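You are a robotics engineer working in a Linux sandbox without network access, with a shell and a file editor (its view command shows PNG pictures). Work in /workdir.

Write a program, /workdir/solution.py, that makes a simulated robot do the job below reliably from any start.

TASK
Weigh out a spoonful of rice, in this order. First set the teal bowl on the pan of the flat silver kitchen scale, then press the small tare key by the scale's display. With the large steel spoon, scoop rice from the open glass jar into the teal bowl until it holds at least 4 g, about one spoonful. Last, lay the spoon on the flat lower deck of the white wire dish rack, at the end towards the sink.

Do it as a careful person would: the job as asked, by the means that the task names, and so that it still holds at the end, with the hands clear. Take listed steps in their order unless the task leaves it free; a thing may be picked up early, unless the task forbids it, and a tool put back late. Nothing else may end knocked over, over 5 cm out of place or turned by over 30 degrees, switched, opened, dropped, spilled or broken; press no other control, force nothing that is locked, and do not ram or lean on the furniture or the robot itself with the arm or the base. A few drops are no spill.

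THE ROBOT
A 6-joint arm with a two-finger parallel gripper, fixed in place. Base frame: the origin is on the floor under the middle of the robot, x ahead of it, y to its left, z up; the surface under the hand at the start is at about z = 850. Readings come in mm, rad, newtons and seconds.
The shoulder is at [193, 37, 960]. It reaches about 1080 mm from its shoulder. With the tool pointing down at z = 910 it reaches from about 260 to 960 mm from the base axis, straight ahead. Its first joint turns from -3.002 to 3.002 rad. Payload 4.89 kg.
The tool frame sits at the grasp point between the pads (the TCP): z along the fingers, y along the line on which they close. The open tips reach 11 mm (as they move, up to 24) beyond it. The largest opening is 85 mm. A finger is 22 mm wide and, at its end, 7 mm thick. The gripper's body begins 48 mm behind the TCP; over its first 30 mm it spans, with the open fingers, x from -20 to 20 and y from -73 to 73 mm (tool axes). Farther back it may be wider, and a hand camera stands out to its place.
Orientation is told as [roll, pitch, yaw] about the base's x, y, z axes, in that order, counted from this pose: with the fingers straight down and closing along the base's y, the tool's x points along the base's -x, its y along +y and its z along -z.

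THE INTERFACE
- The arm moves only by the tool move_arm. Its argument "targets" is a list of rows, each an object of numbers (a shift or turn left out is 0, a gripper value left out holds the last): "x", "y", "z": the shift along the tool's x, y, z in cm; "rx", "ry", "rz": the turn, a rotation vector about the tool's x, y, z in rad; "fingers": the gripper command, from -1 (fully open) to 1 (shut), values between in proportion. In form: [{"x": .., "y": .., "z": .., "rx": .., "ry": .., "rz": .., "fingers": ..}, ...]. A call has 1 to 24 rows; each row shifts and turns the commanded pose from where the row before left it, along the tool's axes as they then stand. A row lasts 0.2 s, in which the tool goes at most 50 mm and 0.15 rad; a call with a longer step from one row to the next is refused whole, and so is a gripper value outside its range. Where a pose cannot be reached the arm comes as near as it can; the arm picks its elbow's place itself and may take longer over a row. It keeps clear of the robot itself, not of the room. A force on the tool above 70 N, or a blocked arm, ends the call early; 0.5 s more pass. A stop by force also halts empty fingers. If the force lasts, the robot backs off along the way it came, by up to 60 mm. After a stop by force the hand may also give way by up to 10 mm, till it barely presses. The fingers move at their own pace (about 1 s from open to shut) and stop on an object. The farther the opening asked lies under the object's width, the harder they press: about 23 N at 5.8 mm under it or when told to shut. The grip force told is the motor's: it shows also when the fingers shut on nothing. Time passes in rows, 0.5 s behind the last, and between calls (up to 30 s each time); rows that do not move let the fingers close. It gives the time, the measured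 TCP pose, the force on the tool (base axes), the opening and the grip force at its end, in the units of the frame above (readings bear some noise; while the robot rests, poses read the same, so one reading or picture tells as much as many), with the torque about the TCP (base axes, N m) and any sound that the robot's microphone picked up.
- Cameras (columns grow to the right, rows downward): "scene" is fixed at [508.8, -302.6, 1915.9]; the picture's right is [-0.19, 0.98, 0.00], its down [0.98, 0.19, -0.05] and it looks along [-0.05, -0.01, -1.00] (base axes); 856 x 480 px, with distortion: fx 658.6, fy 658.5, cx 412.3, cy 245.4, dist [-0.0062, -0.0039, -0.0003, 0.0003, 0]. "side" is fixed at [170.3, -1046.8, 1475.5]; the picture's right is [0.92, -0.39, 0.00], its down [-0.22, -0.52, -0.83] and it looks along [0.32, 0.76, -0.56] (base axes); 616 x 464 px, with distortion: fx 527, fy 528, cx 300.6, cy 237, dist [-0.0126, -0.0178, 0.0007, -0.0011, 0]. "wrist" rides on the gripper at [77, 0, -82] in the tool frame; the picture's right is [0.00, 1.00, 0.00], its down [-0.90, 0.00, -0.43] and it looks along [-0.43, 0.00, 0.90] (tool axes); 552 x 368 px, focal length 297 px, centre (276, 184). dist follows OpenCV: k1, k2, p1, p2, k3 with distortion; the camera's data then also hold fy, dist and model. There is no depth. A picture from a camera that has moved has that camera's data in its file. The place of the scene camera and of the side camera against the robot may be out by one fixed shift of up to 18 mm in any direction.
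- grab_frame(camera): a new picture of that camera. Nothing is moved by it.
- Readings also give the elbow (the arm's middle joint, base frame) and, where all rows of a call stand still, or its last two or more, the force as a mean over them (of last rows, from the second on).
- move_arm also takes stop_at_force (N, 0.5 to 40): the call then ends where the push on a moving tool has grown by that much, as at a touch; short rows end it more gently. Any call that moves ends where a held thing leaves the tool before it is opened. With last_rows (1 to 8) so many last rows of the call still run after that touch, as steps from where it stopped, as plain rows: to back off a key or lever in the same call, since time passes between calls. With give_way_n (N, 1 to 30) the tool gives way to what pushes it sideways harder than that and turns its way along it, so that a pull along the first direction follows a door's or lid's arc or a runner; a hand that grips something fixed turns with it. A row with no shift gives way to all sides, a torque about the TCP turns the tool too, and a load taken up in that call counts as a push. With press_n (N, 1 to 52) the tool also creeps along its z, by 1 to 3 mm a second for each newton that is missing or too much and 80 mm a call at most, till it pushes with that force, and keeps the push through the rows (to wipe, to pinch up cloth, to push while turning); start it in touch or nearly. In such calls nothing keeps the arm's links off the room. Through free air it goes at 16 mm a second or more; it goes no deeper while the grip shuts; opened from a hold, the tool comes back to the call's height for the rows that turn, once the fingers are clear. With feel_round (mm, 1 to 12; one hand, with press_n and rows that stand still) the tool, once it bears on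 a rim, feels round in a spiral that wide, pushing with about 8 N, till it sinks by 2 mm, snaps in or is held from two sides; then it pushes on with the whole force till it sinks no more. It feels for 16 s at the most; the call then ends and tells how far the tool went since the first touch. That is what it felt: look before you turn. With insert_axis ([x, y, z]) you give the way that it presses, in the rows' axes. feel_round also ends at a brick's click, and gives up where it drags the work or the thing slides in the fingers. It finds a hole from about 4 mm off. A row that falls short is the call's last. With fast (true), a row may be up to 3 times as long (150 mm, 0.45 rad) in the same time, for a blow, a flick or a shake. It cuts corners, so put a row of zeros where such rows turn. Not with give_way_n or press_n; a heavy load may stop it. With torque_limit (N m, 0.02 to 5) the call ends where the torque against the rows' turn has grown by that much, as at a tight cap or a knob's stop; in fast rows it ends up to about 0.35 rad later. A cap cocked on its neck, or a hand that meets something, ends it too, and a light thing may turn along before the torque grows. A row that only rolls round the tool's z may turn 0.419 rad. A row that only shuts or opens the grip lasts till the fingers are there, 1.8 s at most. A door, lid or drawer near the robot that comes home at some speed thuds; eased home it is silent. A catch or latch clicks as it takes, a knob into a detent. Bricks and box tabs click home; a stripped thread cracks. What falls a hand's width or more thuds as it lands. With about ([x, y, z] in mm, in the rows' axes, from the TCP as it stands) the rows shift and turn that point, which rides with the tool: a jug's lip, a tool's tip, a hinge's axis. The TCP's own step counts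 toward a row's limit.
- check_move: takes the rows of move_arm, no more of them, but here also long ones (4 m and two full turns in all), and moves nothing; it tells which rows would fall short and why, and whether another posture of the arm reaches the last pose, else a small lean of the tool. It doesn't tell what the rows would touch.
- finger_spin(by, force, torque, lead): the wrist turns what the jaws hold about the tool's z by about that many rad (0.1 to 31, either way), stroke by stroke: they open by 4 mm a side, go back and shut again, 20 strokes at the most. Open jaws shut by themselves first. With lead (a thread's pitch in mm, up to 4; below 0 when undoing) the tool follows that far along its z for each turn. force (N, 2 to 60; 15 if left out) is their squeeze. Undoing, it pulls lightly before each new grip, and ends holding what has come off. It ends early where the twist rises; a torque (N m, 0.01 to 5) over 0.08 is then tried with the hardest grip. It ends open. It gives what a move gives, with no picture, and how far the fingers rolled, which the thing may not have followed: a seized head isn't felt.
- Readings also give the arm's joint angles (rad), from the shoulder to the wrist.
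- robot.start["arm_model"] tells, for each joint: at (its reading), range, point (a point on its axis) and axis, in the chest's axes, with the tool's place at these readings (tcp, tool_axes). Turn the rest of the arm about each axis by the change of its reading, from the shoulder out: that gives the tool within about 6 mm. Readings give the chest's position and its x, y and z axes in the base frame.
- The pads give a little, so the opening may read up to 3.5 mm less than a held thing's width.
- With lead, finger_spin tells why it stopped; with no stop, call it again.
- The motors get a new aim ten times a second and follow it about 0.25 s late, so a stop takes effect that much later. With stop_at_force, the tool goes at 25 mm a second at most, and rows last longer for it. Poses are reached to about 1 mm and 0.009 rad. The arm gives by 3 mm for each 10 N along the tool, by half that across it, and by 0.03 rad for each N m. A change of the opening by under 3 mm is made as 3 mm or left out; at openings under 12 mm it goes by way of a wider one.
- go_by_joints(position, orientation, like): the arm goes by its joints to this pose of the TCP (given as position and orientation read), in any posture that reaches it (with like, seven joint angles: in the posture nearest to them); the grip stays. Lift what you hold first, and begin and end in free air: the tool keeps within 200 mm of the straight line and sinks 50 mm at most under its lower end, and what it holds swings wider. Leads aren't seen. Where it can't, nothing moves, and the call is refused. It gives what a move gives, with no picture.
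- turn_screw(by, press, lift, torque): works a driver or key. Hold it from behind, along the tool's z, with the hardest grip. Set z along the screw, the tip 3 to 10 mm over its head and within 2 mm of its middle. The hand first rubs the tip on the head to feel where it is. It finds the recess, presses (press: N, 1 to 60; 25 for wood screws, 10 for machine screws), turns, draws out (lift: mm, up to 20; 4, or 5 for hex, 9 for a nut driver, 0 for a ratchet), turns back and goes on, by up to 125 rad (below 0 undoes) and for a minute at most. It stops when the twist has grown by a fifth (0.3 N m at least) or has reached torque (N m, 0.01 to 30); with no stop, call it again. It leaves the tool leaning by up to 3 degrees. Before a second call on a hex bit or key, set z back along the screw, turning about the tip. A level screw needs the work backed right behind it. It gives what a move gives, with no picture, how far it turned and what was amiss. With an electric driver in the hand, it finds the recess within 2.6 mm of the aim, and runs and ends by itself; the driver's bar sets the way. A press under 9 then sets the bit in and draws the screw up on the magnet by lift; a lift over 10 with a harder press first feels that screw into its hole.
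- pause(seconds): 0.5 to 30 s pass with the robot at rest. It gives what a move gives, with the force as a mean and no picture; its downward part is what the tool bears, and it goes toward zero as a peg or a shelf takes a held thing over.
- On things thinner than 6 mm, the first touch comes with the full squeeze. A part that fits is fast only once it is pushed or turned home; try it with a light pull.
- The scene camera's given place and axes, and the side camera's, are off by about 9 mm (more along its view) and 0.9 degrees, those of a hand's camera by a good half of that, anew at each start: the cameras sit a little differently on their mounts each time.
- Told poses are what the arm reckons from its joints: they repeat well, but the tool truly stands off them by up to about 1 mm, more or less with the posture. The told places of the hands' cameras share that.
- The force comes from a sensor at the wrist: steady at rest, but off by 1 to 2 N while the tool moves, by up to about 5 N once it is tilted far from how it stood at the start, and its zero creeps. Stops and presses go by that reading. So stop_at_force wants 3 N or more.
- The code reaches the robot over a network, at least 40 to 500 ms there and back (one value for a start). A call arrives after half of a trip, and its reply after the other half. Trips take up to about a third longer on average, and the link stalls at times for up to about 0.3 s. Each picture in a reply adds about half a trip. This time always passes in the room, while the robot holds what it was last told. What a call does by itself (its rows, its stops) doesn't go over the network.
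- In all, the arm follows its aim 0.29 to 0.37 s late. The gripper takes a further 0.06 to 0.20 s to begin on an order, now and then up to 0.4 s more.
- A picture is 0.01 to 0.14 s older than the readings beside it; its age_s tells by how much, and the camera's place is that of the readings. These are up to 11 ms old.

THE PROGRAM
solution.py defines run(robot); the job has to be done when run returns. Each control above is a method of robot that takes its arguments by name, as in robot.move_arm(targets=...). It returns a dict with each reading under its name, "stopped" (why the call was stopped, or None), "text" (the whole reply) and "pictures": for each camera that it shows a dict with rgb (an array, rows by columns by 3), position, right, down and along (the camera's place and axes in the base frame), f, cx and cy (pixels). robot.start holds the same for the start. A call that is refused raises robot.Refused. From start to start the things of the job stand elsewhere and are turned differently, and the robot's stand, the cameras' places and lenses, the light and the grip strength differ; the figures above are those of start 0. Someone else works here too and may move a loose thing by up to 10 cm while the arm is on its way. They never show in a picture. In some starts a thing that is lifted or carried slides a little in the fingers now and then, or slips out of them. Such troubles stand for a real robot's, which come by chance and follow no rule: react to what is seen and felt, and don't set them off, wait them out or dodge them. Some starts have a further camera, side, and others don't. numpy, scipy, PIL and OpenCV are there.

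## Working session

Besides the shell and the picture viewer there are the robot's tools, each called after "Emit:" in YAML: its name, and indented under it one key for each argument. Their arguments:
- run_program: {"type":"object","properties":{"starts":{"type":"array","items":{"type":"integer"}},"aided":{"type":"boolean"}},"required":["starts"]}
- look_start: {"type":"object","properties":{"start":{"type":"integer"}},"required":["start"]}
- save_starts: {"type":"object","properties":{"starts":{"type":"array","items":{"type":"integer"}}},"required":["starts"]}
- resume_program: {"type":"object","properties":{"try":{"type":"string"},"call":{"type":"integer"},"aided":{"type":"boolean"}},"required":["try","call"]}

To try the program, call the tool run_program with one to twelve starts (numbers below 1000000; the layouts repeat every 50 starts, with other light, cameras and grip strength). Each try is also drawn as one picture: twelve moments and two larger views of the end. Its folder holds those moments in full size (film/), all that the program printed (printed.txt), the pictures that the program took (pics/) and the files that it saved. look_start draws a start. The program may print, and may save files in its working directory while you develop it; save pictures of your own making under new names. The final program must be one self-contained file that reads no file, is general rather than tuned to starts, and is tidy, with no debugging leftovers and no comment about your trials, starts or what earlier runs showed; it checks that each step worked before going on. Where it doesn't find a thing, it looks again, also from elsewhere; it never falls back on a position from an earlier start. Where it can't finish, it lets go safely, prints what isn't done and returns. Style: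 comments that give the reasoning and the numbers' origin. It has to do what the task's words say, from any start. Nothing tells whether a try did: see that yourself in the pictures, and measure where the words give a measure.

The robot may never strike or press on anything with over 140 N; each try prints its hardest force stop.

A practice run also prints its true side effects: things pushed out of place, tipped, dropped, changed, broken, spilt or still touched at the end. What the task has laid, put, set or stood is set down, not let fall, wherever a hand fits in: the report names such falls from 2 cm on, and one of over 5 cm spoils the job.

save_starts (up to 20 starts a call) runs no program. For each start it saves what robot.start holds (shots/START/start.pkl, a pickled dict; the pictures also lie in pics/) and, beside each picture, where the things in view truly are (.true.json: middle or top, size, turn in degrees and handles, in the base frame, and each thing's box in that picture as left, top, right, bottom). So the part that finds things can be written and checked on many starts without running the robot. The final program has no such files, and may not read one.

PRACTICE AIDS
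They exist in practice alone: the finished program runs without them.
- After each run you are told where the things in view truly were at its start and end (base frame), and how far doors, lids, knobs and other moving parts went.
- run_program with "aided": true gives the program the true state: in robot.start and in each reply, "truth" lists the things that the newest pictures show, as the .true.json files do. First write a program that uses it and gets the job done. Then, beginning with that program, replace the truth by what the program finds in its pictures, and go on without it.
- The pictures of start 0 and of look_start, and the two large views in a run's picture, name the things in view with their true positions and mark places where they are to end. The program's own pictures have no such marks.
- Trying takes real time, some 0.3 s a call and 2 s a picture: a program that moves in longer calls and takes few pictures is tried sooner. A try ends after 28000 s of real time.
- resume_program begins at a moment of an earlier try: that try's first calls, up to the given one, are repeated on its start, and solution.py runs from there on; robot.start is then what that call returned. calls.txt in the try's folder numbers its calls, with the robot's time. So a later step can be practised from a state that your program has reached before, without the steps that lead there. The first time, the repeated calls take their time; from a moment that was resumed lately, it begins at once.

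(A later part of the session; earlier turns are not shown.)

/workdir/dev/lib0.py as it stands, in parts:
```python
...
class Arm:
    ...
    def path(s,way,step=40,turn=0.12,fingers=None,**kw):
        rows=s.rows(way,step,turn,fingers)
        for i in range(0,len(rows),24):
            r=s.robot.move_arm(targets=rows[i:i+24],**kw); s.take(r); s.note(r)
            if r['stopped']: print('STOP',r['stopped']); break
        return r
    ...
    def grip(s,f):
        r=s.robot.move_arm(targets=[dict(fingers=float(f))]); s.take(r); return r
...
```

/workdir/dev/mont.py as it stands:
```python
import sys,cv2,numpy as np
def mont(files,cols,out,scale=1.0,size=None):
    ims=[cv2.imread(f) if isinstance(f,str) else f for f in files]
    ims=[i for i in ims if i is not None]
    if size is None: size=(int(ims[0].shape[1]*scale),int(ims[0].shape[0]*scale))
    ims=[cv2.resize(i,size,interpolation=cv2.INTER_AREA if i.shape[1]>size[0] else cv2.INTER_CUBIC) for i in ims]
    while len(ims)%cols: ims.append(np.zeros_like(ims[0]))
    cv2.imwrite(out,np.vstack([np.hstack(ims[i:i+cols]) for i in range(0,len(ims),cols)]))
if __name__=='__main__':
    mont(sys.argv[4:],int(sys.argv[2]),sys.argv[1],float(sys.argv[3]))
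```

View /workdir/dev/m1.png

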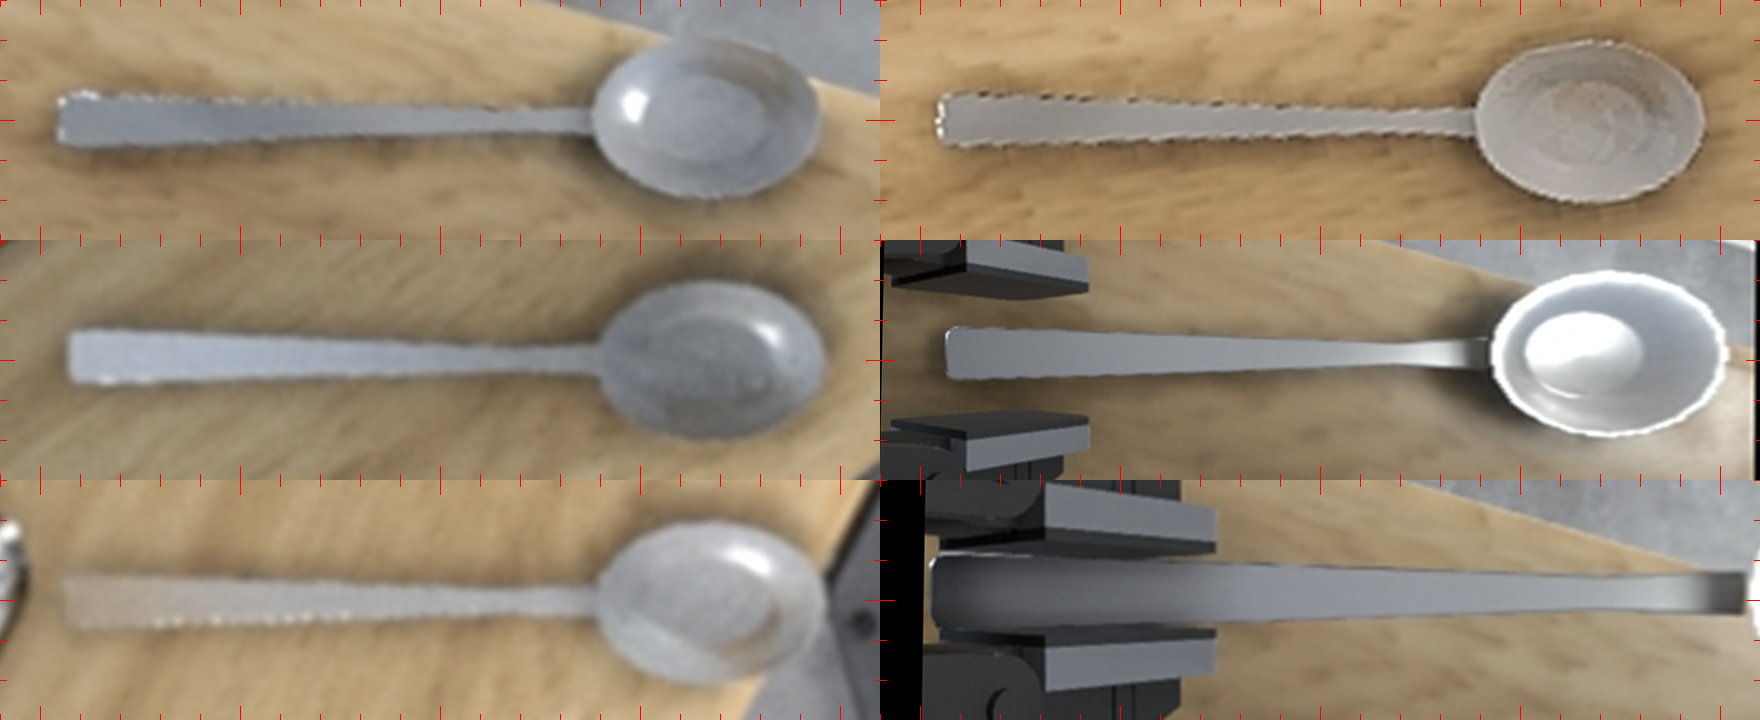

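```bash
mkdir -p /workdir/dev/src && cd /workdir/dev/src && df -h /workdir | tail -1 && cat > a_head.py <<'EOF'
"""Weigh out a spoonful of rice: bowl on the scale, tare, scoop, spoon into the dish rack.

Everything is found with the wrist camera, whose true seat is worked out first from a few
overlapping pictures. Lengths are in mm and angles in rad. A pose is the six numbers of the
robot's readings: x, y, z, roll, pitch, yaw.
"""
import itertools

import cv2
import numpy as np
from scipy.optimize import least_squares
from scipy.spatial.transform import Rotation

UP = np.array([0.0, 0.0, 1.0])
COUNTER = 850.0                         # height of the worktop, from the robot's description

# The hand. The camera's seat is from the description; the rest was felt or taken from pictures.
FINGERS_DOWN = np.diag([-1.0, 1.0, -1.0])           # the tool's axes at roll = pitch = yaw = 0
CAMERA_AT = np.array([77.0, 0.0, -82.0])
CAMERA_ALONG = np.array([-0.43, 0.0, 0.9028])
TIP = 24.2                              # reach of the nearly shut finger tips beyond the TCP
HEEL = np.array([-11.0, 0.0, TIP])      # the tips' corner that is lowest when the hand leans back

# Sizes of the things, measured in pictures. Places on the scale count from the middle of its
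# pan and places on the rack from the middle of the lower deck's end by the sink; in both, x runs
# towards the wall and y along the worktop towards the sink.
PAN_HEIGHT = 18.0
KEY_AT, KEY_HEIGHT = (-104.0, -55.0), 21.0
DISPLAY_AT = (-104.0, 0.0)
BOWL_RADIUS, BOWL_HEIGHT = 67.5, 59.0
JAR_RADIUS, JAR_HEIGHT = 45.0, 148.0
SPOON_HALF = 94.5                       # the spoon's own frame: x from its middle to its lip, z up
LIP = np.array([SPOON_HALF, 0.0, 6.0])
DECK_HEIGHT = 51.0
RACK_FROM_SCALE = (295.0, 248.0)        # only where to look for the rack first
COUNTER_EDGE = -450.0                   # the worktop's front edge, in the rack's frame

# What the arm has to keep clear of, in the rack's frame: x, y and z ranges (z over the worktop).
FURNITURE = np.array([
    [(-165, -137), (-340, 112), (0, 157)],          # the rack's front side
    [(-165, 225), (97, 112), (0, 157)],             # its side towards the sink
    [(-138, 225), (-340, -108), (0, 279)],          # its upper tier
    [(103, 225), (-82, 90), (0, 148)],              # its cutlery cups
    [(-110, 260), (230, 502), (0, 260)],            # tap and bottle
    [(-145, 300), (-1500, 502), (620, 1500)],       # wall cupboards with their handles
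    [(-700, 300), (500, 600), (-850, 1500)],        # the wall at the worktop's end
], float)

GRAMS_WANTED = 5                        # the display rounds, so 4 might be only 3.5 g


class Stuck(Exception):
    """A step can't be done."""


# ---------------------------------------------------------------- geometry

def turned(roll=0.0, pitch=0.0, yaw=0.0):
    return Rotation.from_euler('xyz', [roll, pitch, yaw]).as_matrix()


def towards(heading):
    return np.array([np.cos(heading), np.sin(heading), 0.0])


def wrapped(angle):
    return (angle + np.pi) % (2 * np.pi) - np.pi


def flat_distance(a, b):
    return float(np.hypot(a[0] - b[0], a[1] - b[1]))


def at(place, x=0.0, y=0.0, height=0.0):
    """The point that lies at x, y in the frame of a place (x, y, heading), over the worktop."""
    return np.array([place[0], place[1], COUNTER + height]) + turned(yaw=place[2]) @ [x, y, 0.0]


def within(place, points):
    """The reverse of at()."""
    return (np.asarray(points) - at(place)) @ turned(yaw=place[2])


def axes_of(pose):
    return turned(*pose[3:]) @ FINGERS_DOWN


def pose_with(axes, tool_point, world_point):
    """The pose with these tool axes that brings a point riding with the tool to a given place."""
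    angles = Rotation.from_matrix(axes @ FINGERS_DOWN).as_euler('xyz')
    return np.r_[world_point - axes @ tool_point, angles]


def raised(pose, by):
    return np.r_[pose[:3] + by * UP, pose[3:]]


def backed(pose, by):
    return np.r_[pose[:3] - by * axes_of(pose)[:, 2], pose[3:]]


def viewing(target, distance, yaw, pitch=0.35):
    """The pose that puts the target in the middle of the picture; pitch 0.44 looks straight down."""
    return pose_with(turned(0, pitch, yaw) @ FINGERS_DOWN, CAMERA_AT + distance * CAMERA_ALONG, target)


def between(a, b, step, turn):
    """Evenly spaced poses after a, up to b."""
    angle = np.linalg.norm(b[3:] - a[3:])
    count = max(1, int(np.ceil(max(np.linalg.norm(b[:3] - a[:3]) / step, angle / turn))))
    return [a + (b - a) * (i + 1) / count for i in range(count)]

EOF
cat > b_arm.py <<'EOF'

# ---------------------------------------------------------------- the arm

class Arm:
    """Moves the hand through poses, and knows where its links stand for a pose."""

    def __init__(self, robot):
        self.robot = robot
        self.shoulder = np.add(robot.start['chest position'], robot.start['arm_model']['point'][0])
        self.note(robot.start)

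    def note(self, reply):
        self.reply = reply
        self.opening = reply['opening']
        self.pose = self.unwound(np.r_[reply['position'], reply['orientation']])
        return reply

    def posture(self, pose):
        """The links' places and the angles that have limits. Lengths are those of arm_model."""
        axes = axes_of(pose)
        wrist = pose[:3] - 242 * axes[:, 2]
        span = wrist - self.shoulder
        bearing = np.arctan2(span[1], span[0]) - np.arcsin(min(1, 134 / np.hypot(*span[:2])))
        ahead, left = towards(bearing), towards(bearing + np.pi / 2)
        link = np.cross(axes[:, 2], left)
        link /= max(np.linalg.norm(link), 1e-6)
        knuckle = wrist - 100 * link
        forearm_end = knuckle - 127 * left
        out, high = (forearm_end - self.shoulder) @ ahead, forearm_end[2] - self.shoulder[2]
        reach = np.hypot(out, high)
        rise = np.arctan2(high, out) + np.arccos(
            np.clip((425 ** 2 + reach ** 2 - 392 ** 2) / (2 * 425 * reach), -1, 1))
        elbow = self.shoulder + 425 * (np.cos(rise) * ahead + np.sin(rise) * UP) + 7 * left
        twist = np.arctan2(axes[:, 0] @ np.cross(link, axes[:, 2]), -axes[:, 0] @ link)
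        # Neither stretched nor folded, the last joint off its stop (3.05) and the wrist not in line.
        easy = 260 < reach < 790 and out > 60 and abs(twist) < 3.0 and abs(axes[:, 2] @ left) < 0.93
        links = [(wrist, knuckle, 42), (knuckle + 20 * left, forearm_end - 22 * left, 43),
                 (forearm_end, elbow, 42)]
        return bearing - twist, easy, links

    def unwound(self, pose):
        """The same pose with the yaw that the last joint reaches without passing its stop."""
        yaw = self.posture(pose)[0]
        return np.r_[pose[:5], yaw + wrapped(pose[5] - yaw)]

    def balls(self, pose, opening):
        """Balls (x, y, z, radius) that cover the hand and arm, the 8 of the fingers first."""
        axes = axes_of(pose)
        half = opening / 2
        rods = [((0, s * (half + 3), 13), (0, s * (half + 8), -20), 11) for s in (-1, 1)]
        rods += [((0, s * (half + 14), -30), (0, s * (42 + half / 3), -62), 20) for s in (-1, 1)]
        rods += [((0, 0, -85), (0, 0, -170), 42), ((0, 0, -195), (0, 0, -262), 42),
                 ((82, 0, -93), (82, 0, -93), 22), ((77, 0, -100), (40, 0, -130), 10),
                 ((-40, -18, -105), (-40, 18, -105), 27)]
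        rods = [(pose[:3] + axes @ a, pose[:3] + axes @ b, r) for a, b, r in rods]
        rods += self.posture(pose)[2]
        counts = [4] * (len(rods) - 2) + [7, 14]
        return np.vstack([np.linspace(np.r_[a, r], np.r_[b, r], n) for (a, b, r), n in zip(rods, counts)])

    def move(self, *poses, step=45.0, turn=0.13, **options):
        """Go through the poses, by at most step and turn a row. False if the move was stopped."""
        way = [self.pose]
        for pose in poses:
            way += between(way[-1], self.unwound(pose), step, turn)
        rows = []
        for a, b in zip(way, way[1:]):
            axes = axes_of(a)
            shift = axes.T @ (b[:3] - a[:3]) / 10
            spin = Rotation.from_matrix(axes.T @ axes_of(b)).as_rotvec()
            rows.append(dict(zip(('x', 'y', 'z', 'rx', 'ry', 'rz'), map(float, np.r_[shift, spin]))))
        for first in range(0, len(rows), 24):
            if self.note(self.robot.move_arm(targets=rows[first:first + 24], **options))['stopped']:
                return False
        return True

    def touch(self, pose, force=4.0, step=2.0):
        """Creep towards the pose. True if something was touched on the way."""
        return not self.move(pose, step=step, stop_at_force=force)

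    def open_to(self, width):
        self.note(self.robot.move_arm(targets=[{'fingers': 1 - 2 * width / 85}]))

    def shut(self):
        self.open_to(0)

    def wait(self, seconds):
        self.note(self.robot.pause(seconds=seconds))

EOF
cat > d_job.py <<'EOF'

# ---------------------------------------------------------------- the job

class Job:
    def __init__(self, robot):
        self.arm = Arm(robot)
        self.eye = Eye(robot, self.arm)
        self.scale = self.rack = self.jar = self.bowl = self.spoon = None       # last seen places
        self.held = None                # 'bowl' or 'spoon'
        self.seat = None                # origin and axes of the held thing, in the tool's frame

    # ---- keeping clear

    def load_balls(self, pose):
        """Balls that cover what the hand holds."""
        if self.held is None:
            return np.zeros((0, 4))
        if self.held == 'spoon':
            balls = np.array([(x, 0, 3, 7) for x in range(-88, 40, 21)] + [(58, 0, 4, 18), (77, 0, 4, 18)])
        else:
            balls = np.array([(*(r * towards(a))[:2], z, 12) for a in np.arange(12) * np.pi / 6
                              for r, z in ((57, 49), (48, 28), (28, 11))])
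        origin, axes = self.seat
        return np.c_[pose[:3] + (origin + balls[:, :3] @ axes.T) @ axes_of(pose).T, balls[:, 3]]

    def gaps(self, balls, ignore=()):
        """Each ball's distance from the furniture and from the things that stand about."""
        points = within(self.rack, balls[:, :3])[:, None]
        outside = np.maximum(0, np.maximum(FURNITURE[..., 0] - points, points - FURNITURE[..., 1]))
        gap = np.linalg.norm(outside, axis=2).min(axis=1)
        standing = {'jar': (self.jar, JAR_RADIUS, JAR_HEIGHT),
                    'bowl': (self.bowl, BOWL_RADIUS, BOWL_HEIGHT + PAN_HEIGHT)}
        for name, (place, radius, height) in standing.items():
            if place is not None and name not in ignore and name != self.held:
                beside = np.hypot(*(balls[:, :2] - place[:2]).T) - radius
                over = balls[:, 2] - COUNTER - height
                gap = np.minimum(gap, np.hypot(np.maximum(beside, 0), np.maximum(over, 0)))
        return gap - balls[:, 3]

    def clearance(self, poses, opening=None, ignore=(), load=False):
        """The least room that the arm has at these poses; below 0 also where it can't stand so."""
        least = np.inf
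        for pose in poses:
            if not self.arm.posture(pose)[1]:
                return -100.0
            balls = self.arm.balls(pose, self.arm.opening if opening is None else opening)
            over_counter = (balls[8:, 2] - balls[8:, 3]).min() - COUNTER        # fingers may touch it
            if load:
                balls = np.vstack([balls, self.load_balls(pose)])
            least = min(least, over_counter + 10, self.gaps(balls, ignore).min())
        return least

    def travel(self, goal, **pace):
        """Go to a pose in free air, by the lowest way that leaves room. False if a load was lost."""
        start, goal = self.arm.pose, self.arm.unwound(goal)
        wanted = min(30.0, self.clearance([start, goal], load=True) - 1)
        options = []
        for height in (0, 150, 200, 240, 280, 330):
            way = [raised(p, max(0.0, COUNTER + height - p[2])) for p in (start, goal)] + [goal]
            poses = [p for a, b in zip([start] + way, way) for p in between(a, b, 30, 0.15)]
            options.append((min(self.clearance(poses, load=True), wanted), way))
            if options[-1][0] >= max(wanted, 0):
                break
        room, way = max(options, key=lambda option: option[0])
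        if room < min(wanted, 0):
            raise Stuck('there is no free way for the arm')
        if self.arm.move(*way, **pace) and np.linalg.norm(self.arm.pose[:3] - goal[:3]) < 10:
            return True
        if self.held and not self.holding():
            return False
        raise Stuck('the arm was stopped on its way: %s' % self.arm.reply['stopped'])

    def holding(self):
        """Whether something is still between the shut fingers: rim and handle are 6 mm or more."""
        if self.held and self.arm.opening < 2.5:
            self.held = None
        return self.held is not None

    # ---- finding things

    def look_at(self, target, distance=370.0, yaw=0.0, pitch=0.35):
        self.travel(viewing(target, distance, self.scale[2] + yaw, pitch))
        return self.eye.look()

    def survey(self):
        """Find the scale, calibrate the camera from views around it, then find the rest."""
        arm, eye = self.arm, self.eye
        # So close to its base and so high, the hand is clear of the room whichever way it faces.
        first = np.arctan2(arm.pose[1], arm.pose[0])
        for bearing in first + np.array([0, -0.6, 0.6, -1.2, 1.2]):
            arm.move(np.r_[420 * towards(bearing) + (COUNTER + 340) * UP, 0, -0.05, bearing])
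            self.scale = eye.find_scale(eye.look())
            if self.scale is not None:
                break
        else:
            raise Stuck('the scale is nowhere in sight')
        self.rack = np.r_[at(self.scale, *RACK_FROM_SCALE)[:2], self.scale[2]]
        # Quarter turns of the hand either way tell a shift of the camera from a tilt.
        views = [self.look_at(at(self.scale, x, y), 380, yaw, pitch) for x, y, yaw, pitch in (
            (-40, 100, -1.4, 0.0), (-30, 30, 0, 0.35), (-40, 200, 1.4, 0.1), (-30, 290, 0, 0.35))]
        rack_views = [self.look_at(at(self.rack, -50, y, 70), 430, 0, -0.3) for y in (-60, 60)]
        eye.calibrate(views + rack_views)
        self.scale = self.search('scale', eye.find_scale, self.scale, views[1])
        self.jar = self.search('jar', eye.find_jar, None, views[3])
        for y in (-150, 150, None):
            rack = eye.find_rack(rack_views, self.rack)
            if rack is not None:
                break
            if y is None:
                raise Stuck('the dish rack is nowhere in sight')
            rack_views.append(self.look_at(at(self.rack, -50, y, 70), 430, 0, -0.3))
        self.rack = rack

    def search(self, name, find, near, view=None):
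        """Look for a thing in a given view, then over its last place, then all along the worktop."""
        found = None if view is None else find(view)
        targets = [] if near is None else [(at(np.r_[near[:2], 0]), 0.0)]
        targets += [(at(self.rack, -330, y), yaw) for y, yaw in (
            (300, 0.0), (50, 0.0), (-200, 0.0), (-80, 1.2), (200, 1.2))]
        for target, yaw in targets:
            if found is not None:
                break
            found = find(self.look_at(target, 380, yaw))
        if found is None:
            raise Stuck('the %s is nowhere in sight' % name)
        return found

    def close_in(self, find, place, pose_for, hover):
        """Hover by a thing till a fresh picture shows it where it was thought to be, then give
        its place and the pose for it. None if it has gone or can't be reached."""
        for _ in range(4):
            pose = pose_for(place)
            if pose is None or not self.travel(hover(pose)):
                return None
            seen = find(self.eye.look(), place)
            if seen is None:
                return None
            settled, place = flat_distance(seen, place) < 6, seen
            if settled:
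                pose = pose_for(place)
                return None if pose is None else (place, pose)
        return None

    # ---- the bowl

    def pinch_pose(self, foot, side):
        """Pinching the bowl's wall from one side. The wall flares by 0.3 rad and is 63 mm from the
        bowl's axis at 53 mm height; the pads lie flat on it, so the bowl hangs level."""
        axes = turned(0.3, 0, side + np.pi / 2) @ FINGERS_DOWN
        return pose_with(axes, np.zeros(3), foot + 63 * towards(side) + 53 * UP)

    def best_pinch(self, foot):
        """The pinch from the side away from the sink, or the nearest to it that has room."""
        options = []
        for swing in (0, 0.5, -0.5, 1.0, -1.0, 1.5, -1.5, 2.0, -2.0):
            pose = self.pinch_pose(foot, self.scale[2] - np.pi / 2 + swing)
            options.append((min(25, self.clearance([pose, backed(pose, 70)], 42, ['bowl'])), pose))
        room, pose = max(options, key=lambda option: option[0])
        return pose if room > 3 else None

    def bowl_foot(self, place):
        on_scale = np.all(np.abs(within(self.scale, at(np.r_[place[:2], 0]))[:2] - (-18, 0)) < (110, 85))
        return at(np.r_[place[:2], 0], height=PAN_HEIGHT * on_scale)

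    def take_bowl(self):
        arm, eye = self.arm, self.eye
        arm.open_to(42)
        near = self.close_in(eye.find_bowl, self.bowl, lambda place: self.best_pinch(self.bowl_foot(place)),
                             lambda pose: backed(pose, 70))
        if near is None:
            return False
        self.bowl, pose = near
        arm.move(backed(pose, 45))
        if not arm.touch(pose, 5, 5):
            seen = eye.find_bowl(eye.look(), self.bowl)
            if seen is not None and flat_distance(seen, self.bowl) < 8:
                arm.shut()
                self.held = 'bowl'
                if self.holding():
                    axes = axes_of(arm.pose)
                    self.seat = axes.T @ (self.bowl_foot(self.bowl) - arm.pose[:3]), axes.T
                    return True
                arm.open_to(42)
        arm.move(backed(arm.pose, 80), step=20)
        return False

    def still_seated(self):
        """Look how the held thing sits in the fingers now."""
        if self.holding():
            seat = self.eye.find_in_hand(self.eye.look(), self.held, self.seat)
            self.seat = self.seat if seat is None else seat
            return seat is not None
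        return False

    def carry_bowl(self):
        arm = self.arm
        arm.move(raised(arm.pose, 30), step=15)
        if not self.holding():
            return
        self.still_seated()
        pan = at(self.scale, height=PAN_HEIGHT)
        pinch = self.best_pinch(pan)
        if pinch is None:
            raise Stuck('there is no room for the hand by the scale')
        if not self.travel(raised(pinch, 45), step=30):
            return
        self.still_seated()
        origin, axes = self.seat
        tool = axes_of(arm.pose)
        level = Rotation.align_vectors([UP], [tool @ axes[:, 2]])[0].as_matrix() @ tool
        down = pose_with(level, origin, pan)
        if arm.move(raised(down, 12), step=12):
            arm.touch(raised(down, -10))
        self.held, self.bowl = None, pan[:2]
        arm.open_to(36)
        arm.move(backed(arm.pose, 70), step=20)

    def set_bowl(self):
        for _ in range(6):
            self.bowl = self.search('teal bowl', self.eye.find_bowl, self.bowl)
            if flat_distance(self.bowl, self.scale) < 20:
                return
            if self.take_bowl():
                self.carry_bowl()
                if self.arm.opening < 30:
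                    self.arm.open_to(42)
        raise Stuck('the bowl would not get onto the pan')

    # ---- the scale

    def read_scale(self):
        for y, yaw in ((0, 0.0), (-20, 0.5), (20, -0.5)):
            view = self.look_at(at(self.scale, DISPLAY_AT[0] + 15, y, PAN_HEIGHT), 230, yaw, 0.2)
            self.scale = self.search('scale', self.eye.find_scale, self.scale, view)
            grams = self.eye.read_display(view, self.scale)
            if grams is not None:
                return grams
        raise Stuck("the scale's display can't be read")

    def tare(self):
        arm = self.arm
        arm.shut()

        def on_key(place):
            return pose_with(turned(yaw=place[2]) @ FINGERS_DOWN, TIP * UP, at(place, *KEY_AT, KEY_HEIGHT))

        if self.read_scale() <= 0:
            raise Stuck("the scale doesn't feel the bowl")
        for force in (8, 12, 20, 30, 40):
            near = self.close_in(self.eye.find_scale, self.scale, on_key, lambda pose: raised(pose, 70))
            if near is not None:
                self.scale, pose = near
                arm.move(raised(pose, 8), step=20)
                arm.touch(raised(pose, -4 - 0.3 * force), force, 1)     # the arm gives 0.3 mm a newton
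                arm.move(raised(pose, 70), step=20)
            if self.read_scale() == 0:
                return
        raise Stuck("the scale won't go to zero")

    # ---- the spoon

    def handle_pose(self, place, grip):
        """Taking the lying spoon, with the tips' heel on the worktop. A grip is how far the hand
        leans back from the spoon's lip, and where along the spoon it holds."""
        lean, along = grip
        for swing in (0, 0.15, -0.15):      # past the last joint's stop; the fingers will square it
            pose = pose_with(turned(0, lean, place[2] + swing + np.pi) @ FINGERS_DOWN, HEEL, at(place, along))
            if self.arm.posture(pose)[1]:
                break
        return pose

    def grip_room(self, place, grip):
        if within(self.rack, at(place, grip[1]))[0] < COUNTER_EDGE + 20:
            return -100.0
        pose = self.handle_pose(place, grip)
        return self.clearance([pose, raised(pose, 40), raised(pose, 80)], 26)

    def take_spoon(self, grip):
        arm, eye = self.arm, self.eye
        arm.open_to(26)
        near = self.close_in(eye.find_spoon, self.spoon,
                             lambda place: self.handle_pose(place, grip) if self.grip_room(place, grip) > 5 else None,
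                             lambda pose: raised(pose, 40))
        if near is None:
            return False
        self.spoon, pose = near
        arm.move(raised(pose, 10), step=15)
        # The handle is 2 mm thick, so the tips feel for the worktop and shut just over it.
        if arm.touch(raised(pose, -6), 4, 1.5) and abs(arm.pose[2] - pose[2]) < 3:
            seen = eye.find_spoon(eye.look(), self.spoon)
            if seen is not None and flat_distance(at(seen, grip[1]), at(self.spoon, grip[1])) < 5:
                arm.move(raised(arm.pose, 0.3))
                arm.shut()
                self.held = 'spoon'
                if self.holding():
                    axes = turned(pitch=-grip[0]) @ np.diag([1.0, -1.0, -1.0])
                    self.seat = HEEL - grip[1] * axes[:, 0], axes
                    arm.move(raised(arm.pose, 40), step=10)
                    if self.holding():
                        self.still_seated()
                        return True
                arm.open_to(26)
        arm.move(raised(arm.pose, 40), step=15)
        return False

    def spoon_pose(self, point, goal, heading, dip=0.0):
        """The pose that brings a point of the held spoon to the goal, at this heading and dip."""
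        origin, axes = self.seat
        return pose_with(turned(0, dip, heading) @ axes.T, origin + axes @ point, goal)

    def lay_spoon(self, place, height, hover):
        """Set the held spoon down flat and let go. False if it was lost before."""
        arm = self.arm

        def down():
            return self.spoon_pose(np.zeros(3), at(place, height=height), place[2])

        if not self.travel(raised(down(), hover), step=30):
            return False
        self.still_seated()
        if not (self.holding() and arm.move(raised(down(), hover), raised(down(), 10), step=15)):
            return False
        arm.touch(raised(down(), -10), 3.5, 1.5)
        arm.move(raised(arm.pose, 0.5))
        self.held, self.spoon = None, place
        arm.open_to(24)
        arm.move(raised(arm.pose, hover), step=15)
        return True

    def resting_place(self, grip):
        """A bare place near the worktop's front where the spoon can be laid and taken with this grip."""
        options = []
        for y, swing, x in itertools.product((110, 80, 140, 50), (0.3, 0, 0.6), (70, 95)):
            place = np.r_[at(self.rack, COUNTER_EDGE + x, y)[:2], self.rack[2] - np.pi / 2 + swing]
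            pose = self.spoon_pose(np.zeros(3), at(place), place[2])
            room = min(self.grip_room(place, grip), self.clearance([pose, raised(pose, 40)], 24, load=True))
            options.append((min(room, 18), place))
        room, place = max(options, key=lambda option: option[0])
        if room < 5:
            raise Stuck('there is no room to lay the spoon down')
        return place

    def hold_spoon(self, grip):
        """Get the spoon into the fingers with this grip, by way of the worktop where need be."""
        for _ in range(8):
            if self.holding():
                self.lay_spoon(self.resting_place(grip), 0, 40)
            self.spoon = self.search('spoon', self.eye.find_spoon, self.spoon)
            self.jar = self.eye.find_jar(self.eye.last, self.jar, keep=True)
            if self.grip_room(self.spoon, grip) > 8:
                if self.take_spoon(grip):
                    return
                continue
            grips = list(itertools.product((0.3, 0.55, 0, 0.9, -0.3), (-15, -40, -64, 15)))
            self.take_spoon(max(grips, key=lambda other: min(18, self.grip_room(self.spoon, other))))
        raise Stuck('the spoon would not stay in the fingers')

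    # ---- the rice

    def lip_poses(self, centre, heading, way):
        """Poses for the spoon's lip, given as (ahead of the centre, over the worktop, dip in degrees)."""
        return [self.spoon_pose(LIP, at(np.r_[centre[:2], heading], ahead, 0, height), heading, np.radians(dip))
                for ahead, height, dip in way]

    def fill_bowl(self):
        self.hold_spoon(SCOOPING_GRIP)
        self.rehearse()

    def rack_spoon(self):
        for _ in range(3):
            self.hold_spoon(RACK_GRIP)
            options = []
            for y, x, swing in itertools.product((-12, -24, 0), (10, 0), (-0.5, -0.65, 0.5)):
                place = np.r_[at(self.rack, x, y)[:2], self.rack[2] + swing]
                pose = self.spoon_pose(np.zeros(3), at(place, height=DECK_HEIGHT), place[2])
                options.append((min(18, self.clearance([raised(pose, h) for h in (0, 40, 80, 130)], 24)), place))
            room, place = max(options, key=lambda option: option[0])
            if room < 5:
                raise Stuck('there is no room for the hand in the rack')
            self.look_at(at(self.rack, -50, 0, 70), 430, 1.2, 0.1) if False else None
            if self.lay_spoon(place, DECK_HEIGHT, 130):
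                self.look_at(at(self.rack, -20, 0, DECK_HEIGHT), 400, 0, -0.2)
                return
        raise Stuck('the spoon would not get into the rack')


SCOOPING_GRIP = (0.97, -64.0)
RACK_GRIP = (0.55, -5.0)


def run(robot):
    job = Job(robot)
    steps = [('looking round', job.survey), ('setting the bowl on the scale', job.set_bowl),
             ('taring', job.tare), ('scooping the rice', job.fill_bowl),
             ('laying the spoon in the rack', job.rack_spoon)]
    for done, (_, step) in enumerate(steps):
        try:
            step()
        except (Stuck, robot.Refused) as trouble:
            print('Not done: %s (%s).' % (', '.join(name for name, _ in steps[done:]), trouble))
            return
    print('Done.')
EOF
cat > c_stub.py <<'EOF'

class Eye:
    """Truth stub."""
    def __init__(s, robot, arm): s.robot, s.arm = robot, arm
    def look(s):
        s.last = s.robot.grab_frame(camera='wrist'); return s.last
    def T(s, n): return s.robot.truth.get(n)
    def calibrate(s, views): pass
    def find_scale(s, view, near=None):
        t = s.T('kitchen scale pan'); return None if t is None else np.r_[t['top'][:2], np.radians(t['yaw'] + 90)]
    def find_rack(s, views, near):
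        t = s.T('dish rack'); return None if t is None else np.r_[t['top'][:2], np.radians(t['yaw'] + 90)]
    def find_jar(s, view, near=None, keep=False):
        t = s.T('rice jar'); return None if t is None else np.array(t['centre'][:2])
    def find_bowl(s, view, near=None):
        t = s.T('bowl'); return None if t is None else np.array(t['centre'][:2])
    def find_spoon(s, view, near=None):
        t = s.T('spoon'); return None if t is None else np.r_[t['centre'][:2], np.radians(t['yaw'])]
    def find_in_hand(s, view, held, seat): return seat
    def read_display(s, view, scale):
        return 0 if s.robot.clicked else 260

EOF
cat > ../harness.py <<'EOF'
"""Development wrapper: logs every call with the truth and the pictures."""
import pickle,cv2,numpy as np,inspect,time,traceback
class Spy:
    def __init__(s,robot):
        s.r=robot; s.start=robot.start; s.Refused=robot.Refused; s.log=[]; s.truth={}; s.clicked=False; s.n=0
        s.rec('start',{},robot.start)
    def rec(s,name,kw,r):
        for t in r.get('truth') or []: s.truth[t['name']]=t
        if r.get('heard') and 'click' in str(r['heard']): s.clicked=True
        tag='/'.join(f.function for f in inspect.stack()[::-1] if f.filename.endswith(('main.py','solution.py')) and f.function not in('run','<listcomp>','<lambda>'))
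        e={k:v for k,v in r.items() if k not in('pictures','truth','text','arm_model')}
        e.update(n=s.n,name=name,tag=tag,truth={k:v for k,v in s.truth.items() if k in('bowl','spoon','rice jar','kitchen scale pan','dish rack','lid','kitchen scale tare button')},fresh=[t['name'] for t in r.get('truth') or []],rows=len(kw.get('targets',())),opt={k:v for k,v in kw.items() if k!='targets'})
        c=(r.get('pictures') or {}).get('wrist')
        if c is not None and name!='move_arm': e['cam']=dict({k:v for k,v in c.items() if k!='rgb'},png=cv2.imencode('.png',c['rgb'])[1].tobytes())
        s.log.append(e); s.n+=1
        if r.get('heard') and 'click' not in str(r['heard']): print('HEARD',r['heard'],tag,e['n'])
        if r.get('stopped') and 'stop_at_force' not in kw: print('STOP',e['n'],tag,str(r['stopped'])[:150])
    def __getattr__(s,name):
        def f(**kw):
            r=getattr(s.r,name)(**kw); s.rec(name,kw,r); return r
        return f
    def save(s): pickle.dump(s.log,open('log.pkl','wb'))
def go(robot,run):
    s=Spy(robot); t=time.time()
    try: run(s)
    except Exception: print(traceback.format_exc()[-900:])
    s.save(); print('calls',s.n,'pics',sum('cam' in e for e in s.log),'t',s.log[-1].get('time_s'),'real',round(time.time()-t))
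def load(f):
    L=pickle.load(open(f,'rb'))
    for e in L:
        if 'cam' in e: e['cam']['rgb']=cv2.imdecode(np.frombuffer(e['cam'].pop('png'),np.uint8),1)
    return L
EOF
cat a_head.py b_arm.py c_stub.py d_job.py > ../main.py
cat > /workdir/solution.py <<'EOF'
import sys
sys.path.insert(0,'/workdir/dev')
import main,harness
from main import *
def rehearse(self):
    arm=self.arm; h=self.rack[2]-np.pi/2
    for way,c in (([(5,190,70)],self.jar),([(5,158,70)],self.jar),([(27,168,0)],self.jar),([(10,168,0)],self.bowl),([(0,170,65)],self.bowl)):
        if not self.travel(self.lip_poses(c,h,way)[0],step=30): return
        self.eye.look()
    for y in (0,):
        self.travel(viewing(at(self.scale,-40,0,PAN_HEIGHT),330,h+np.pi,0.35)); self.eye.look()
    self.travel(self.spoon_pose(LIP,at(self.rack,-360,30,100),h,0.5)); self.eye.look()
main.Job.rehearse=rehearse
def run(robot): harness.go(robot,main.run)
EOF
```

```text
/dev/vda        252G  1.6G   80G   2% /
```

Emit:
run_program:
  starts: [0,1]
  aided: true

```text
start 0: the program ran to its end; ended at 20 s after 14 calls; force stops 0; side effects: none; picture: runs/012_start0/film.png
truly, at the start (base frame, mm): bowl middle [608.0, -102.0, 880.0], turned -50.0 degrees; kitchen scale pan top [317.0, -572.0, 868.0], turned -129.0 degrees; kitchen scale tare button middle [202.0, -549.0, 869.0], slid to -0.0 (shut 0.0, open 2.0); spoon middle [417.0, -266.0, 853.0], turned 67.0 degrees; rice jar middle [458.0, -431.0, 924.0], turned 37.0 degrees; dish rack top [703.0, -566.0, 901.0], turned -129.0 degrees; kitchen scale middle [303.0, -561.0, 859.0], turned -129.0 degrees
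truly, at the end (base frame, mm): bowl middle [608.0, -102.0, 880.0], turned -50.0 degrees; kitchen scale pan top [317.0, -572.0, 868.0], turned -129.0 degrees; kitchen scale tare button middle [202.0, -549.0, 869.0], slid to -0.0 (shut 0.0, open 2.0); spoon middle [417.0, -266.0, 853.0], turned 67.0 degrees; rice jar middle [458.0, -431.0, 924.0], turned 37.0 degrees; dish rack top [703.0, -566.0, 901.0], turned -129.0 degrees; lid middle [584.0, -390.0, 858.0], turned 141.0 degrees; dish rack middle [663.0, -663.0, 988.0], turned -129.0 degrees; cutlery cup middle [799.0, -629.0, 948.0], turned -129.0 degrees; kitchen scale middle [303.0, -561.0, 859.0], turned -129.0 degrees; drip tray middle [663.0, -663.0, 869.0], turned -129.0 degrees
truly, parts that move: kitchen scale tare button slides from 0 (shut) to 2 (open) mm: -0 at the start, -0 to -0 on the way, -0 at the end; hob power key slides from 0 (shut) to 2 (open) mm: -0 at the start, -0 to -0 on the way, -0 at the end; back ring key slides from 0 (shut) to 2 (open) mm: -0 at the start, -0 to -0 on the way, -0 at the end; front ring key slides from 0 (shut) to 2 (open) mm: -0 at the start, -0 to -0 on the way, -0 at the end
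Traceback (most recent call last):
  File "/workdir/dev/harness.py", line 25, in go
    try: run(s)
         ~~~^^^
  File "/workdir/dev/main.py", line 620, in run
    step()
    ~~~~^^
  File "/workdir/dev/main.py", line 328, in survey
    rack = eye.find_rack(rack_views, self.rack)
  File "/workdir/dev/main.py", line 212, in find_rack
    t = s.T('dish rack'); return None if t is None else np.r_[t['top'][:2], np.radians(t['yaw'] + 90)]
                                                              ~^^^^^^^
KeyError: 'top'

calls 15 pics 8 t None real 22

start 1: the program ran to its end; ended at 22 s after 14 calls; force stops 0; side effects: none; picture: runs/012_start1/film.png
truly, at the start (base frame, mm): bowl middle [646.0, -97.0, 880.0], turned 64.0 degrees; kitchen scale pan top [228.0, -562.0, 868.0], turned -138.0 degrees; kitchen scale tare button middle [117.0, -522.0, 869.0], slid to -0.0 (shut 0.0, open 2.0); spoon middle [450.0, -267.0, 853.0], turned -173.0 degrees; rice jar middle [417.0, -466.0, 924.0], turned -44.0 degrees; dish rack top [610.0, -612.0, 901.0], turned -138.0 degrees; kitchen scale middle [216.0, -548.0, 859.0], turned -138.0 degrees; hob power key middle [111.0, -653.0, 856.0], slid to -0.0 (shut 0.0, open 2.0); back ring key middle [70.0, -690.0, 856.0], slid to -0.0 (shut 0.0, open 2.0); front ring key middle [29.0, -727.0, 856.0], slid to -0.0 (shut 0.0, open 2.0)
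truly, at the end (base frame, mm): bowl middle [646.0, -97.0, 880.0], turned 64.0 degrees; kitchen scale pan top [228.0, -562.0, 868.0], turned -138.0 degrees; kitchen scale tare button middle [117.0, -522.0, 869.0], slid to -0.0 (shut 0.0, open 2.0); spoon middle [450.0, -267.0, 853.0], turned -173.0 degrees; rice jar middle [417.0, -466.0, 924.0], turned -44.0 degrees; dish rack top [610.0, -612.0, 901.0], turned -138.0 degrees; lid middle [519.0, -421.0, 858.0], turned 132.0 degrees; dish rack middle [556.0, -702.0, 988.0], turned -138.0 degrees; cutlery cup middle [696.0, -689.0, 948.0], turned -138.0 degrees; drip tray middle [556.0, -702.0, 869.0], turned -138.0 degrees; kitchen scale middle [216.0, -548.0, 859.0], turned -138.0 degrees
truly, parts that move: kitchen scale tare button slides from 0 (shut) to 2 (open) mm: -0 at the start, -0 to -0 on the way, -0 at the end; hob power key slides from 0 (shut) to 2 (open) mm: -0 at the start, -0 to -0 on the way, -0 at the end; back ring key slides from 0 (shut) to 2 (open) mm: -0 at the start, -0 to -0 on the way, -0 at the end; front ring key slides from 0 (shut) to 2 (open) mm: -0 at the start, -0 to -0 on the way, -0 at the end; hob minus key slides from 0 (shut) to 2 (open) mm: -0 at the start, -0 to -0 on the way, -0 at the end
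Traceback (most recent call last):
  File "/workdir/dev/harness.py", line 25, in go
    try: run(s)
         ~~~^^^
  File "/workdir/dev/main.py", line 620, in run
    step()
    ~~~~^^
  File "/workdir/dev/main.py", line 328, in survey
    rack = eye.find_rack(rack_views, self.rack)
  File "/workdir/dev/main.py", line 212, in find_rack
    t = s.T('dish rack'); return None if t is None else np.r_[t['top'][:2], np.radians(t['yaw'] + 90)]
                                                              ~^^^^^^^
KeyError: 'top'

calls 15 pics 8 t None real 24
```

```bash
cd /workdir/dev && sed -i "s/for t in r.get('truth') or \[\]: s.truth\[t\['name'\]\]=t/for t in r.get('truth') or []: s.truth[t['name']+(' body' if t['name']=='dish rack' and 'top' not in t else '')]=t/; s/'dish rack','lid'/'dish rack','dish rack body','lid'/" harness.py && wc -l src/*.py
```

```text
  112 src/a_head.py
   88 src/b_arm.py
   22 src/c_stub.py
  402 src/d_job.py
  624 total
```

Emit:
run_program:
  starts: [0,1]
  aided: true

```text
start 0: the program ran to its end; ended at 192 s after 126 calls; force stops 0; side effects: spoon was dropped, not set down; spoon was let fall 5 cm into its place; picture: runs/013_start0/film.png
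truly, at the start (base frame, mm): bowl middle [608.0, -102.0, 880.0], turned -50.0 degrees; kitchen scale pan top [317.0, -572.0, 868.0], turned -129.0 degrees; kitchen scale tare button middle [202.0, -549.0, 869.0], slid to -0.0 (shut 0.0, open 2.0); spoon middle [417.0, -266.0, 853.0], turned 67.0 degrees; rice jar middle [458.0, -431.0, 924.0], turned 37.0 degrees; dish rack top [703.0, -566.0, 901.0], turned -129.0 degrees; kitchen scale middle [303.0, -561.0, 859.0], turned -129.0 degrees
truly, at the end (base frame, mm): bowl middle [318.0, -572.0, 898.0], turned -49.0 degrees; kitchen scale pan top [317.0, -572.0, 868.0], turned -129.0 degrees; kitchen scale tare button middle [202.0, -549.0, 869.0], slid to -0.0 (shut 0.0, open 2.0); spoon middle [673.0, -593.0, 905.0], turned -87.0 degrees; rice jar middle [458.0, -431.0, 924.0], turned 37.0 degrees; dish rack top [703.0, -566.0, 901.0], turned -129.0 degrees; dish rack middle [663.0, -663.0, 988.0], turned -129.0 degrees; drip tray middle [663.0, -663.0, 869.0], turned -129.0 degrees; cutlery cup middle [801.0, -633.0, 948.0], turned -125.0 degrees; lid middle [584.0, -390.0, 858.0], turned 141.0 degrees; kitchen scale middle [303.0, -561.0, 859.0], turned -129.0 degrees; tap spout middle [978.0, -294.0, 902.0], turned to 0.0 degrees (shut -28.0, open 28.0); washing-up liquid middle [1075.0, -392.0, 963.0], turned -129.0 degrees
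truly, parts that move: kitchen scale tare button slides from 0 (shut) to 2 (open) mm: -0 at the start, -0 to 1.5 on the way, -0 at the end; hob power key slides from 0 (shut) to 2 (open) mm: -0 at the start, -0 to -0 on the way, -0 at the end; back ring key slides from 0 (shut) to 2 (open) mm: -0 at the start, -0 to -0 on the way, -0 at the end; front ring key slides from 0 (shut) to 2 (open) mm: -0 at the start, -0 to -0 on the way, -0 at the end; tap spout turns from -28 (shut) to 28 (open) degrees: 0 at the start, 0 to 0 on the way, 0 at the end; hob minus key slides from 0 (shut) to 2 (open) mm: -0 at the start, -0 to -0 on the way, -0 at the end; kitchen tap turns from 0 (shut) to 28 (open) degrees: -0 at the start, -0 to -0 on the way, -0 at the end
STOP 121 rack_spoon/lay_spoon/move stopped in row 9: the held thing left the tool; the commanded pose is now the measured one
STOP 126 rack_spoon/hold_spoon/take_spoon/close_in/travel/move stopped in row 22: the arm was blocked; the commanded pose is now the measured one
Not done: laying the spoon in the rack (the arm was stopped on its way: stopped in row 22: the arm was blocked; the commanded pose is now the measured one).
calls 127 pics 43 t 192.2 real 264

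start 1: the program ran to its end; ended at 159 s after 97 calls; force stops 0; side effects: spoon was dropped, not set down; spoon was let fall 5 cm into its place; picture: runs/013_start1/film.png
truly, at the start (base frame, mm): bowl middle [646.0, -97.0, 880.0], turned 64.0 degrees; kitchen scale pan top [228.0, -562.0, 868.0], turned -138.0 degrees; kitchen scale tare button middle [117.0, -522.0, 869.0], slid to -0.0 (shut 0.0, open 2.0); spoon middle [450.0, -267.0, 853.0], turned -173.0 degrees; rice jar middle [417.0, -466.0, 924.0], turned -44.0 degrees; dish rack top [610.0, -612.0, 901.0], turned -138.0 degrees; kitchen scale middle [216.0, -548.0, 859.0], turned -138.0 degrees; hob power key middle [111.0, -653.0, 856.0], slid to -0.0 (shut 0.0, open 2.0); back ring key middle [70.0, -690.0, 856.0], slid to -0.0 (shut 0.0, open 2.0); front ring key middle [29.0, -727.0, 856.0], slid to -0.0 (shut 0.0, open 2.0)
truly, at the end (base frame, mm): bowl middle [228.0, -562.0, 898.0], turned 64.0 degrees; kitchen scale pan top [228.0, -562.0, 868.0], turned -138.0 degrees; kitchen scale tare button middle [117.0, -522.0, 869.0], slid to -0.0 (shut 0.0, open 2.0); spoon middle [581.0, -647.0, 905.0], turned -90.0 degrees; rice jar middle [417.0, -466.0, 924.0], turned -44.0 degrees; dish rack top [610.0, -613.0, 901.0], turned -138.0 degrees; dish rack middle [556.0, -702.0, 988.0], turned -138.0 degrees; drip tray middle [556.0, -702.0, 869.0], turned -138.0 degrees; cutlery cup middle [697.0, -692.0, 948.0], turned -135.0 degrees; lid middle [519.0, -421.0, 858.0], turned 132.0 degrees; kitchen scale middle [216.0, -548.0, 859.0], turned -138.0 degrees; tap spout middle [922.0, -383.0, 902.0], turned to 0.0 degrees (shut -28.0, open 28.0); washing-up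 liquid middle [1004.0, -495.0, 963.0], turned -138.0 degrees
truly, parts that move: kitchen scale tare button slides from 0 (shut) to 2 (open) mm: -0 at the start, -0 to 2 on the way, -0 at the end; hob power key slides from 0 (shut) to 2 (open) mm: -0 at the start, -0 to -0 on the way, -0 at the end; back ring key slides from 0 (shut) to 2 (open) mm: -0 at the start, -0 to -0 on the way, -0 at the end; front ring key slides from 0 (shut) to 2 (open) mm: -0 at the start, -0 to -0 on the way, -0 at the end; hob minus key slides from 0 (shut) to 2 (open) mm: -0 at the start, -0 to -0 on the way, -0 at the end; tap spout turns from -28 (shut) to 28 (open) degrees: 0 at the start, 0 to 0 on the way, 0 at the end; hob plus key slides from 0 (shut) to 2 (open) mm: -0 at the start, -0 to -0 on the way, -0 at the end; kitchen tap turns from 0 (shut) to 28 (open) degrees: -0 at the start, -0 to -0 on the way, -0 at the end
STOP 92 rack_spoon/lay_spoon/move stopped in row 9: the held thing left the tool; the commanded pose is now the measured one
STOP 97 rack_spoon/hold_spoon/take_spoon/close_in/travel/move stopped in row 23: the arm was blocked; the commanded pose is now the measured one
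Not done: laying the spoon in the rack (the arm was stopped on its way: stopped in row 23: the arm was blocked; the commanded pose is now the measured one).
calls 98 pics 35 t 158.9 real 218
```

```bash
cd /workdir/dev && cat > ll.py <<'EOF'
import sys,numpy as np,harness,main as M
def show(f,a=0,b=9999,pics=False):
    L=harness.load(f+'/log.pkl'); T=L[-1]['truth']
    rack=np.r_[T['dish rack']['top'][:2],np.radians(T['dish rack']['yaw']+90)]
    for e in L[a:b]:
        if 'position' not in e:
            if pics: print(e['n'],e['tag'],'PIC')
            continue
        s=e['truth'].get('spoon'); 
        print(e['n'],e['tag'].replace('/move',''),e['time_s'],M.within(rack,e['position']).round(),'o',e['opening'],'F',e['wrist_force'],'S' if e['stopped'] else '', 'spoon',(M.within(rack,s['centre']).round(),round(s['yaw']-np.degrees(rack[2])),s['tilt']) if s else '')
if __name__=='__main__': show(sys.argv[1],int(sys.argv[2]),int(sys.argv[3]),True)
EOF
python3 ll.py ../runs/013_start1 78 98; cat > pm.py <<'EOF'
import sys,harness,cv2
from mont import mont
def pm(f,sel,out='m1.png',cols=4,scale=0.8):
    L=harness.load(f+'/log.pkl'); ims=[]
    for e in L:
        if 'cam' in e and sel(e):
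            im=e['cam']['rgb'][:,:,::-1].copy(); cv2.putText(im,f"{e['n']} {e['tag'][-40:]}",(4,360),0,0.5,(0,255,255),1); ims.append(im)
    mont(ims,cols,out,scale)
if __name__=='__main__':
    a,b=int(sys.argv[2]),int(sys.argv[3]); pm(sys.argv[1],lambda e:a<=e['n']<=b,cols=int(sys.argv[4]),scale=float(sys.argv[5]))
EOF
python3 pm.py ../runs/013_start1 0 999 6 0.58
```

```text
78 rack_spoon/hold_spoon/search/look_at/travel 122.6 [-370.  110.  275.] o 23.5 F [-0.2, -0.4, 0.3]  spoon (array([-380.,  110.,    3.]), -73, 0)
79 rack_spoon/hold_spoon/search/look_at/look PIC
80 rack_spoon/hold_spoon/take_spoon/open_to 124.4 [-370.  110.  274.] o 26.7 F [-0.2, -0.2, 0.7]  spoon (array([-380.,  110.,    3.]), -73, 0)
81 rack_spoon/hold_spoon/take_spoon/close_in/travel 128.6 [-382.  118.   67.] o 26.7 F [-2.7, -2.0, -2.2]  spoon (array([-380.,  110.,    3.]), -73, 0)
82 rack_spoon/hold_spoon/take_spoon/close_in/look PIC
83 rack_spoon/hold_spoon/take_spoon 130.3 [-383.  118.   36.] o 26.7 F [-2.5, -1.6, -2.0]  spoon (array([-380.,  110.,    3.]), -73, 0)
84 rack_spoon/hold_spoon/take_spoon/touch 132.7 [-383.  117.   26.] o 26.7 F [-1.8, -1.6, -2.2] S spoon (array([-380.,  110.,    3.]), -73, 0)
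85 rack_spoon/hold_spoon/take_spoon/look PIC
86 rack_spoon/hold_spoon/take_spoon 133.9 [-383.  117.   26.] o 26.7 F [-2.0, -1.6, -2.4]  spoon (array([-380.,  110.,    3.]), -73, 0)
87 rack_spoon/hold_spoon/take_spoon/shut/open_to 135.5 [-383.  117.   26.] o 11.9 F [-2.2, -2.3, -1.4]  spoon (array([-380.,  110.,    3.]), -73, 0)
88 rack_spoon/hold_spoon/take_spoon 137.1 [-383.  117.   66.] o 11.9 F [-2.3, -1.8, -2.9]  spoon (array([-380.,  110.,   43.]), -73, 0)
89 rack_spoon/hold_spoon/take_spoon/still_seated/look PIC
90 rack_spoon/lay_spoon/travel 142.6 [  4.  -7. 206.] o 11.9 F [-1.9, -1.4, -2.7]  spoon (array([ 11., -10., 183.]), -28, 0)
91 rack_spoon/lay_spoon/still_seated/look PIC
92 rack_spoon/lay_spoon 145.2 [ 3. -8. 98.] o 0.0 F [-1.6, -1.5, -2.9] S spoon (array([  7., -45.,  55.]), -42, 0)
93 rack_spoon/hold_spoon/search/look_at/travel 150.8 [-371.  110.  276.] o 0.0 F [-0.1, -0.6, 0.1]  spoon (array([  7., -45.,  55.]), -42, 0)
94 rack_spoon/hold_spoon/search/look_at/travel 151.8 [-372.  110.  275.] o 0.0 F [-0.3, -0.6, 0.8]  spoon (array([  7., -45.,  55.]), -42, 0)
95 rack_spoon/hold_spoon/search/look_at/look PIC
96 rack_spoon/hold_spoon/take_spoon/open_to 153.5 [-372.  110.  275.] o 26.1 F [-0.3, -0.4, 0.8]  spoon (array([  7., -45.,  55.]), -42, 0)
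97 rack_spoon/hold_spoon/take_spoon/close_in/travel 158.9 [-20. -21. 111.] o 26.1 F [-1.0, -0.1, -0.9] S spoon (array([  7., -45.,  55.]), -42, 0)
```

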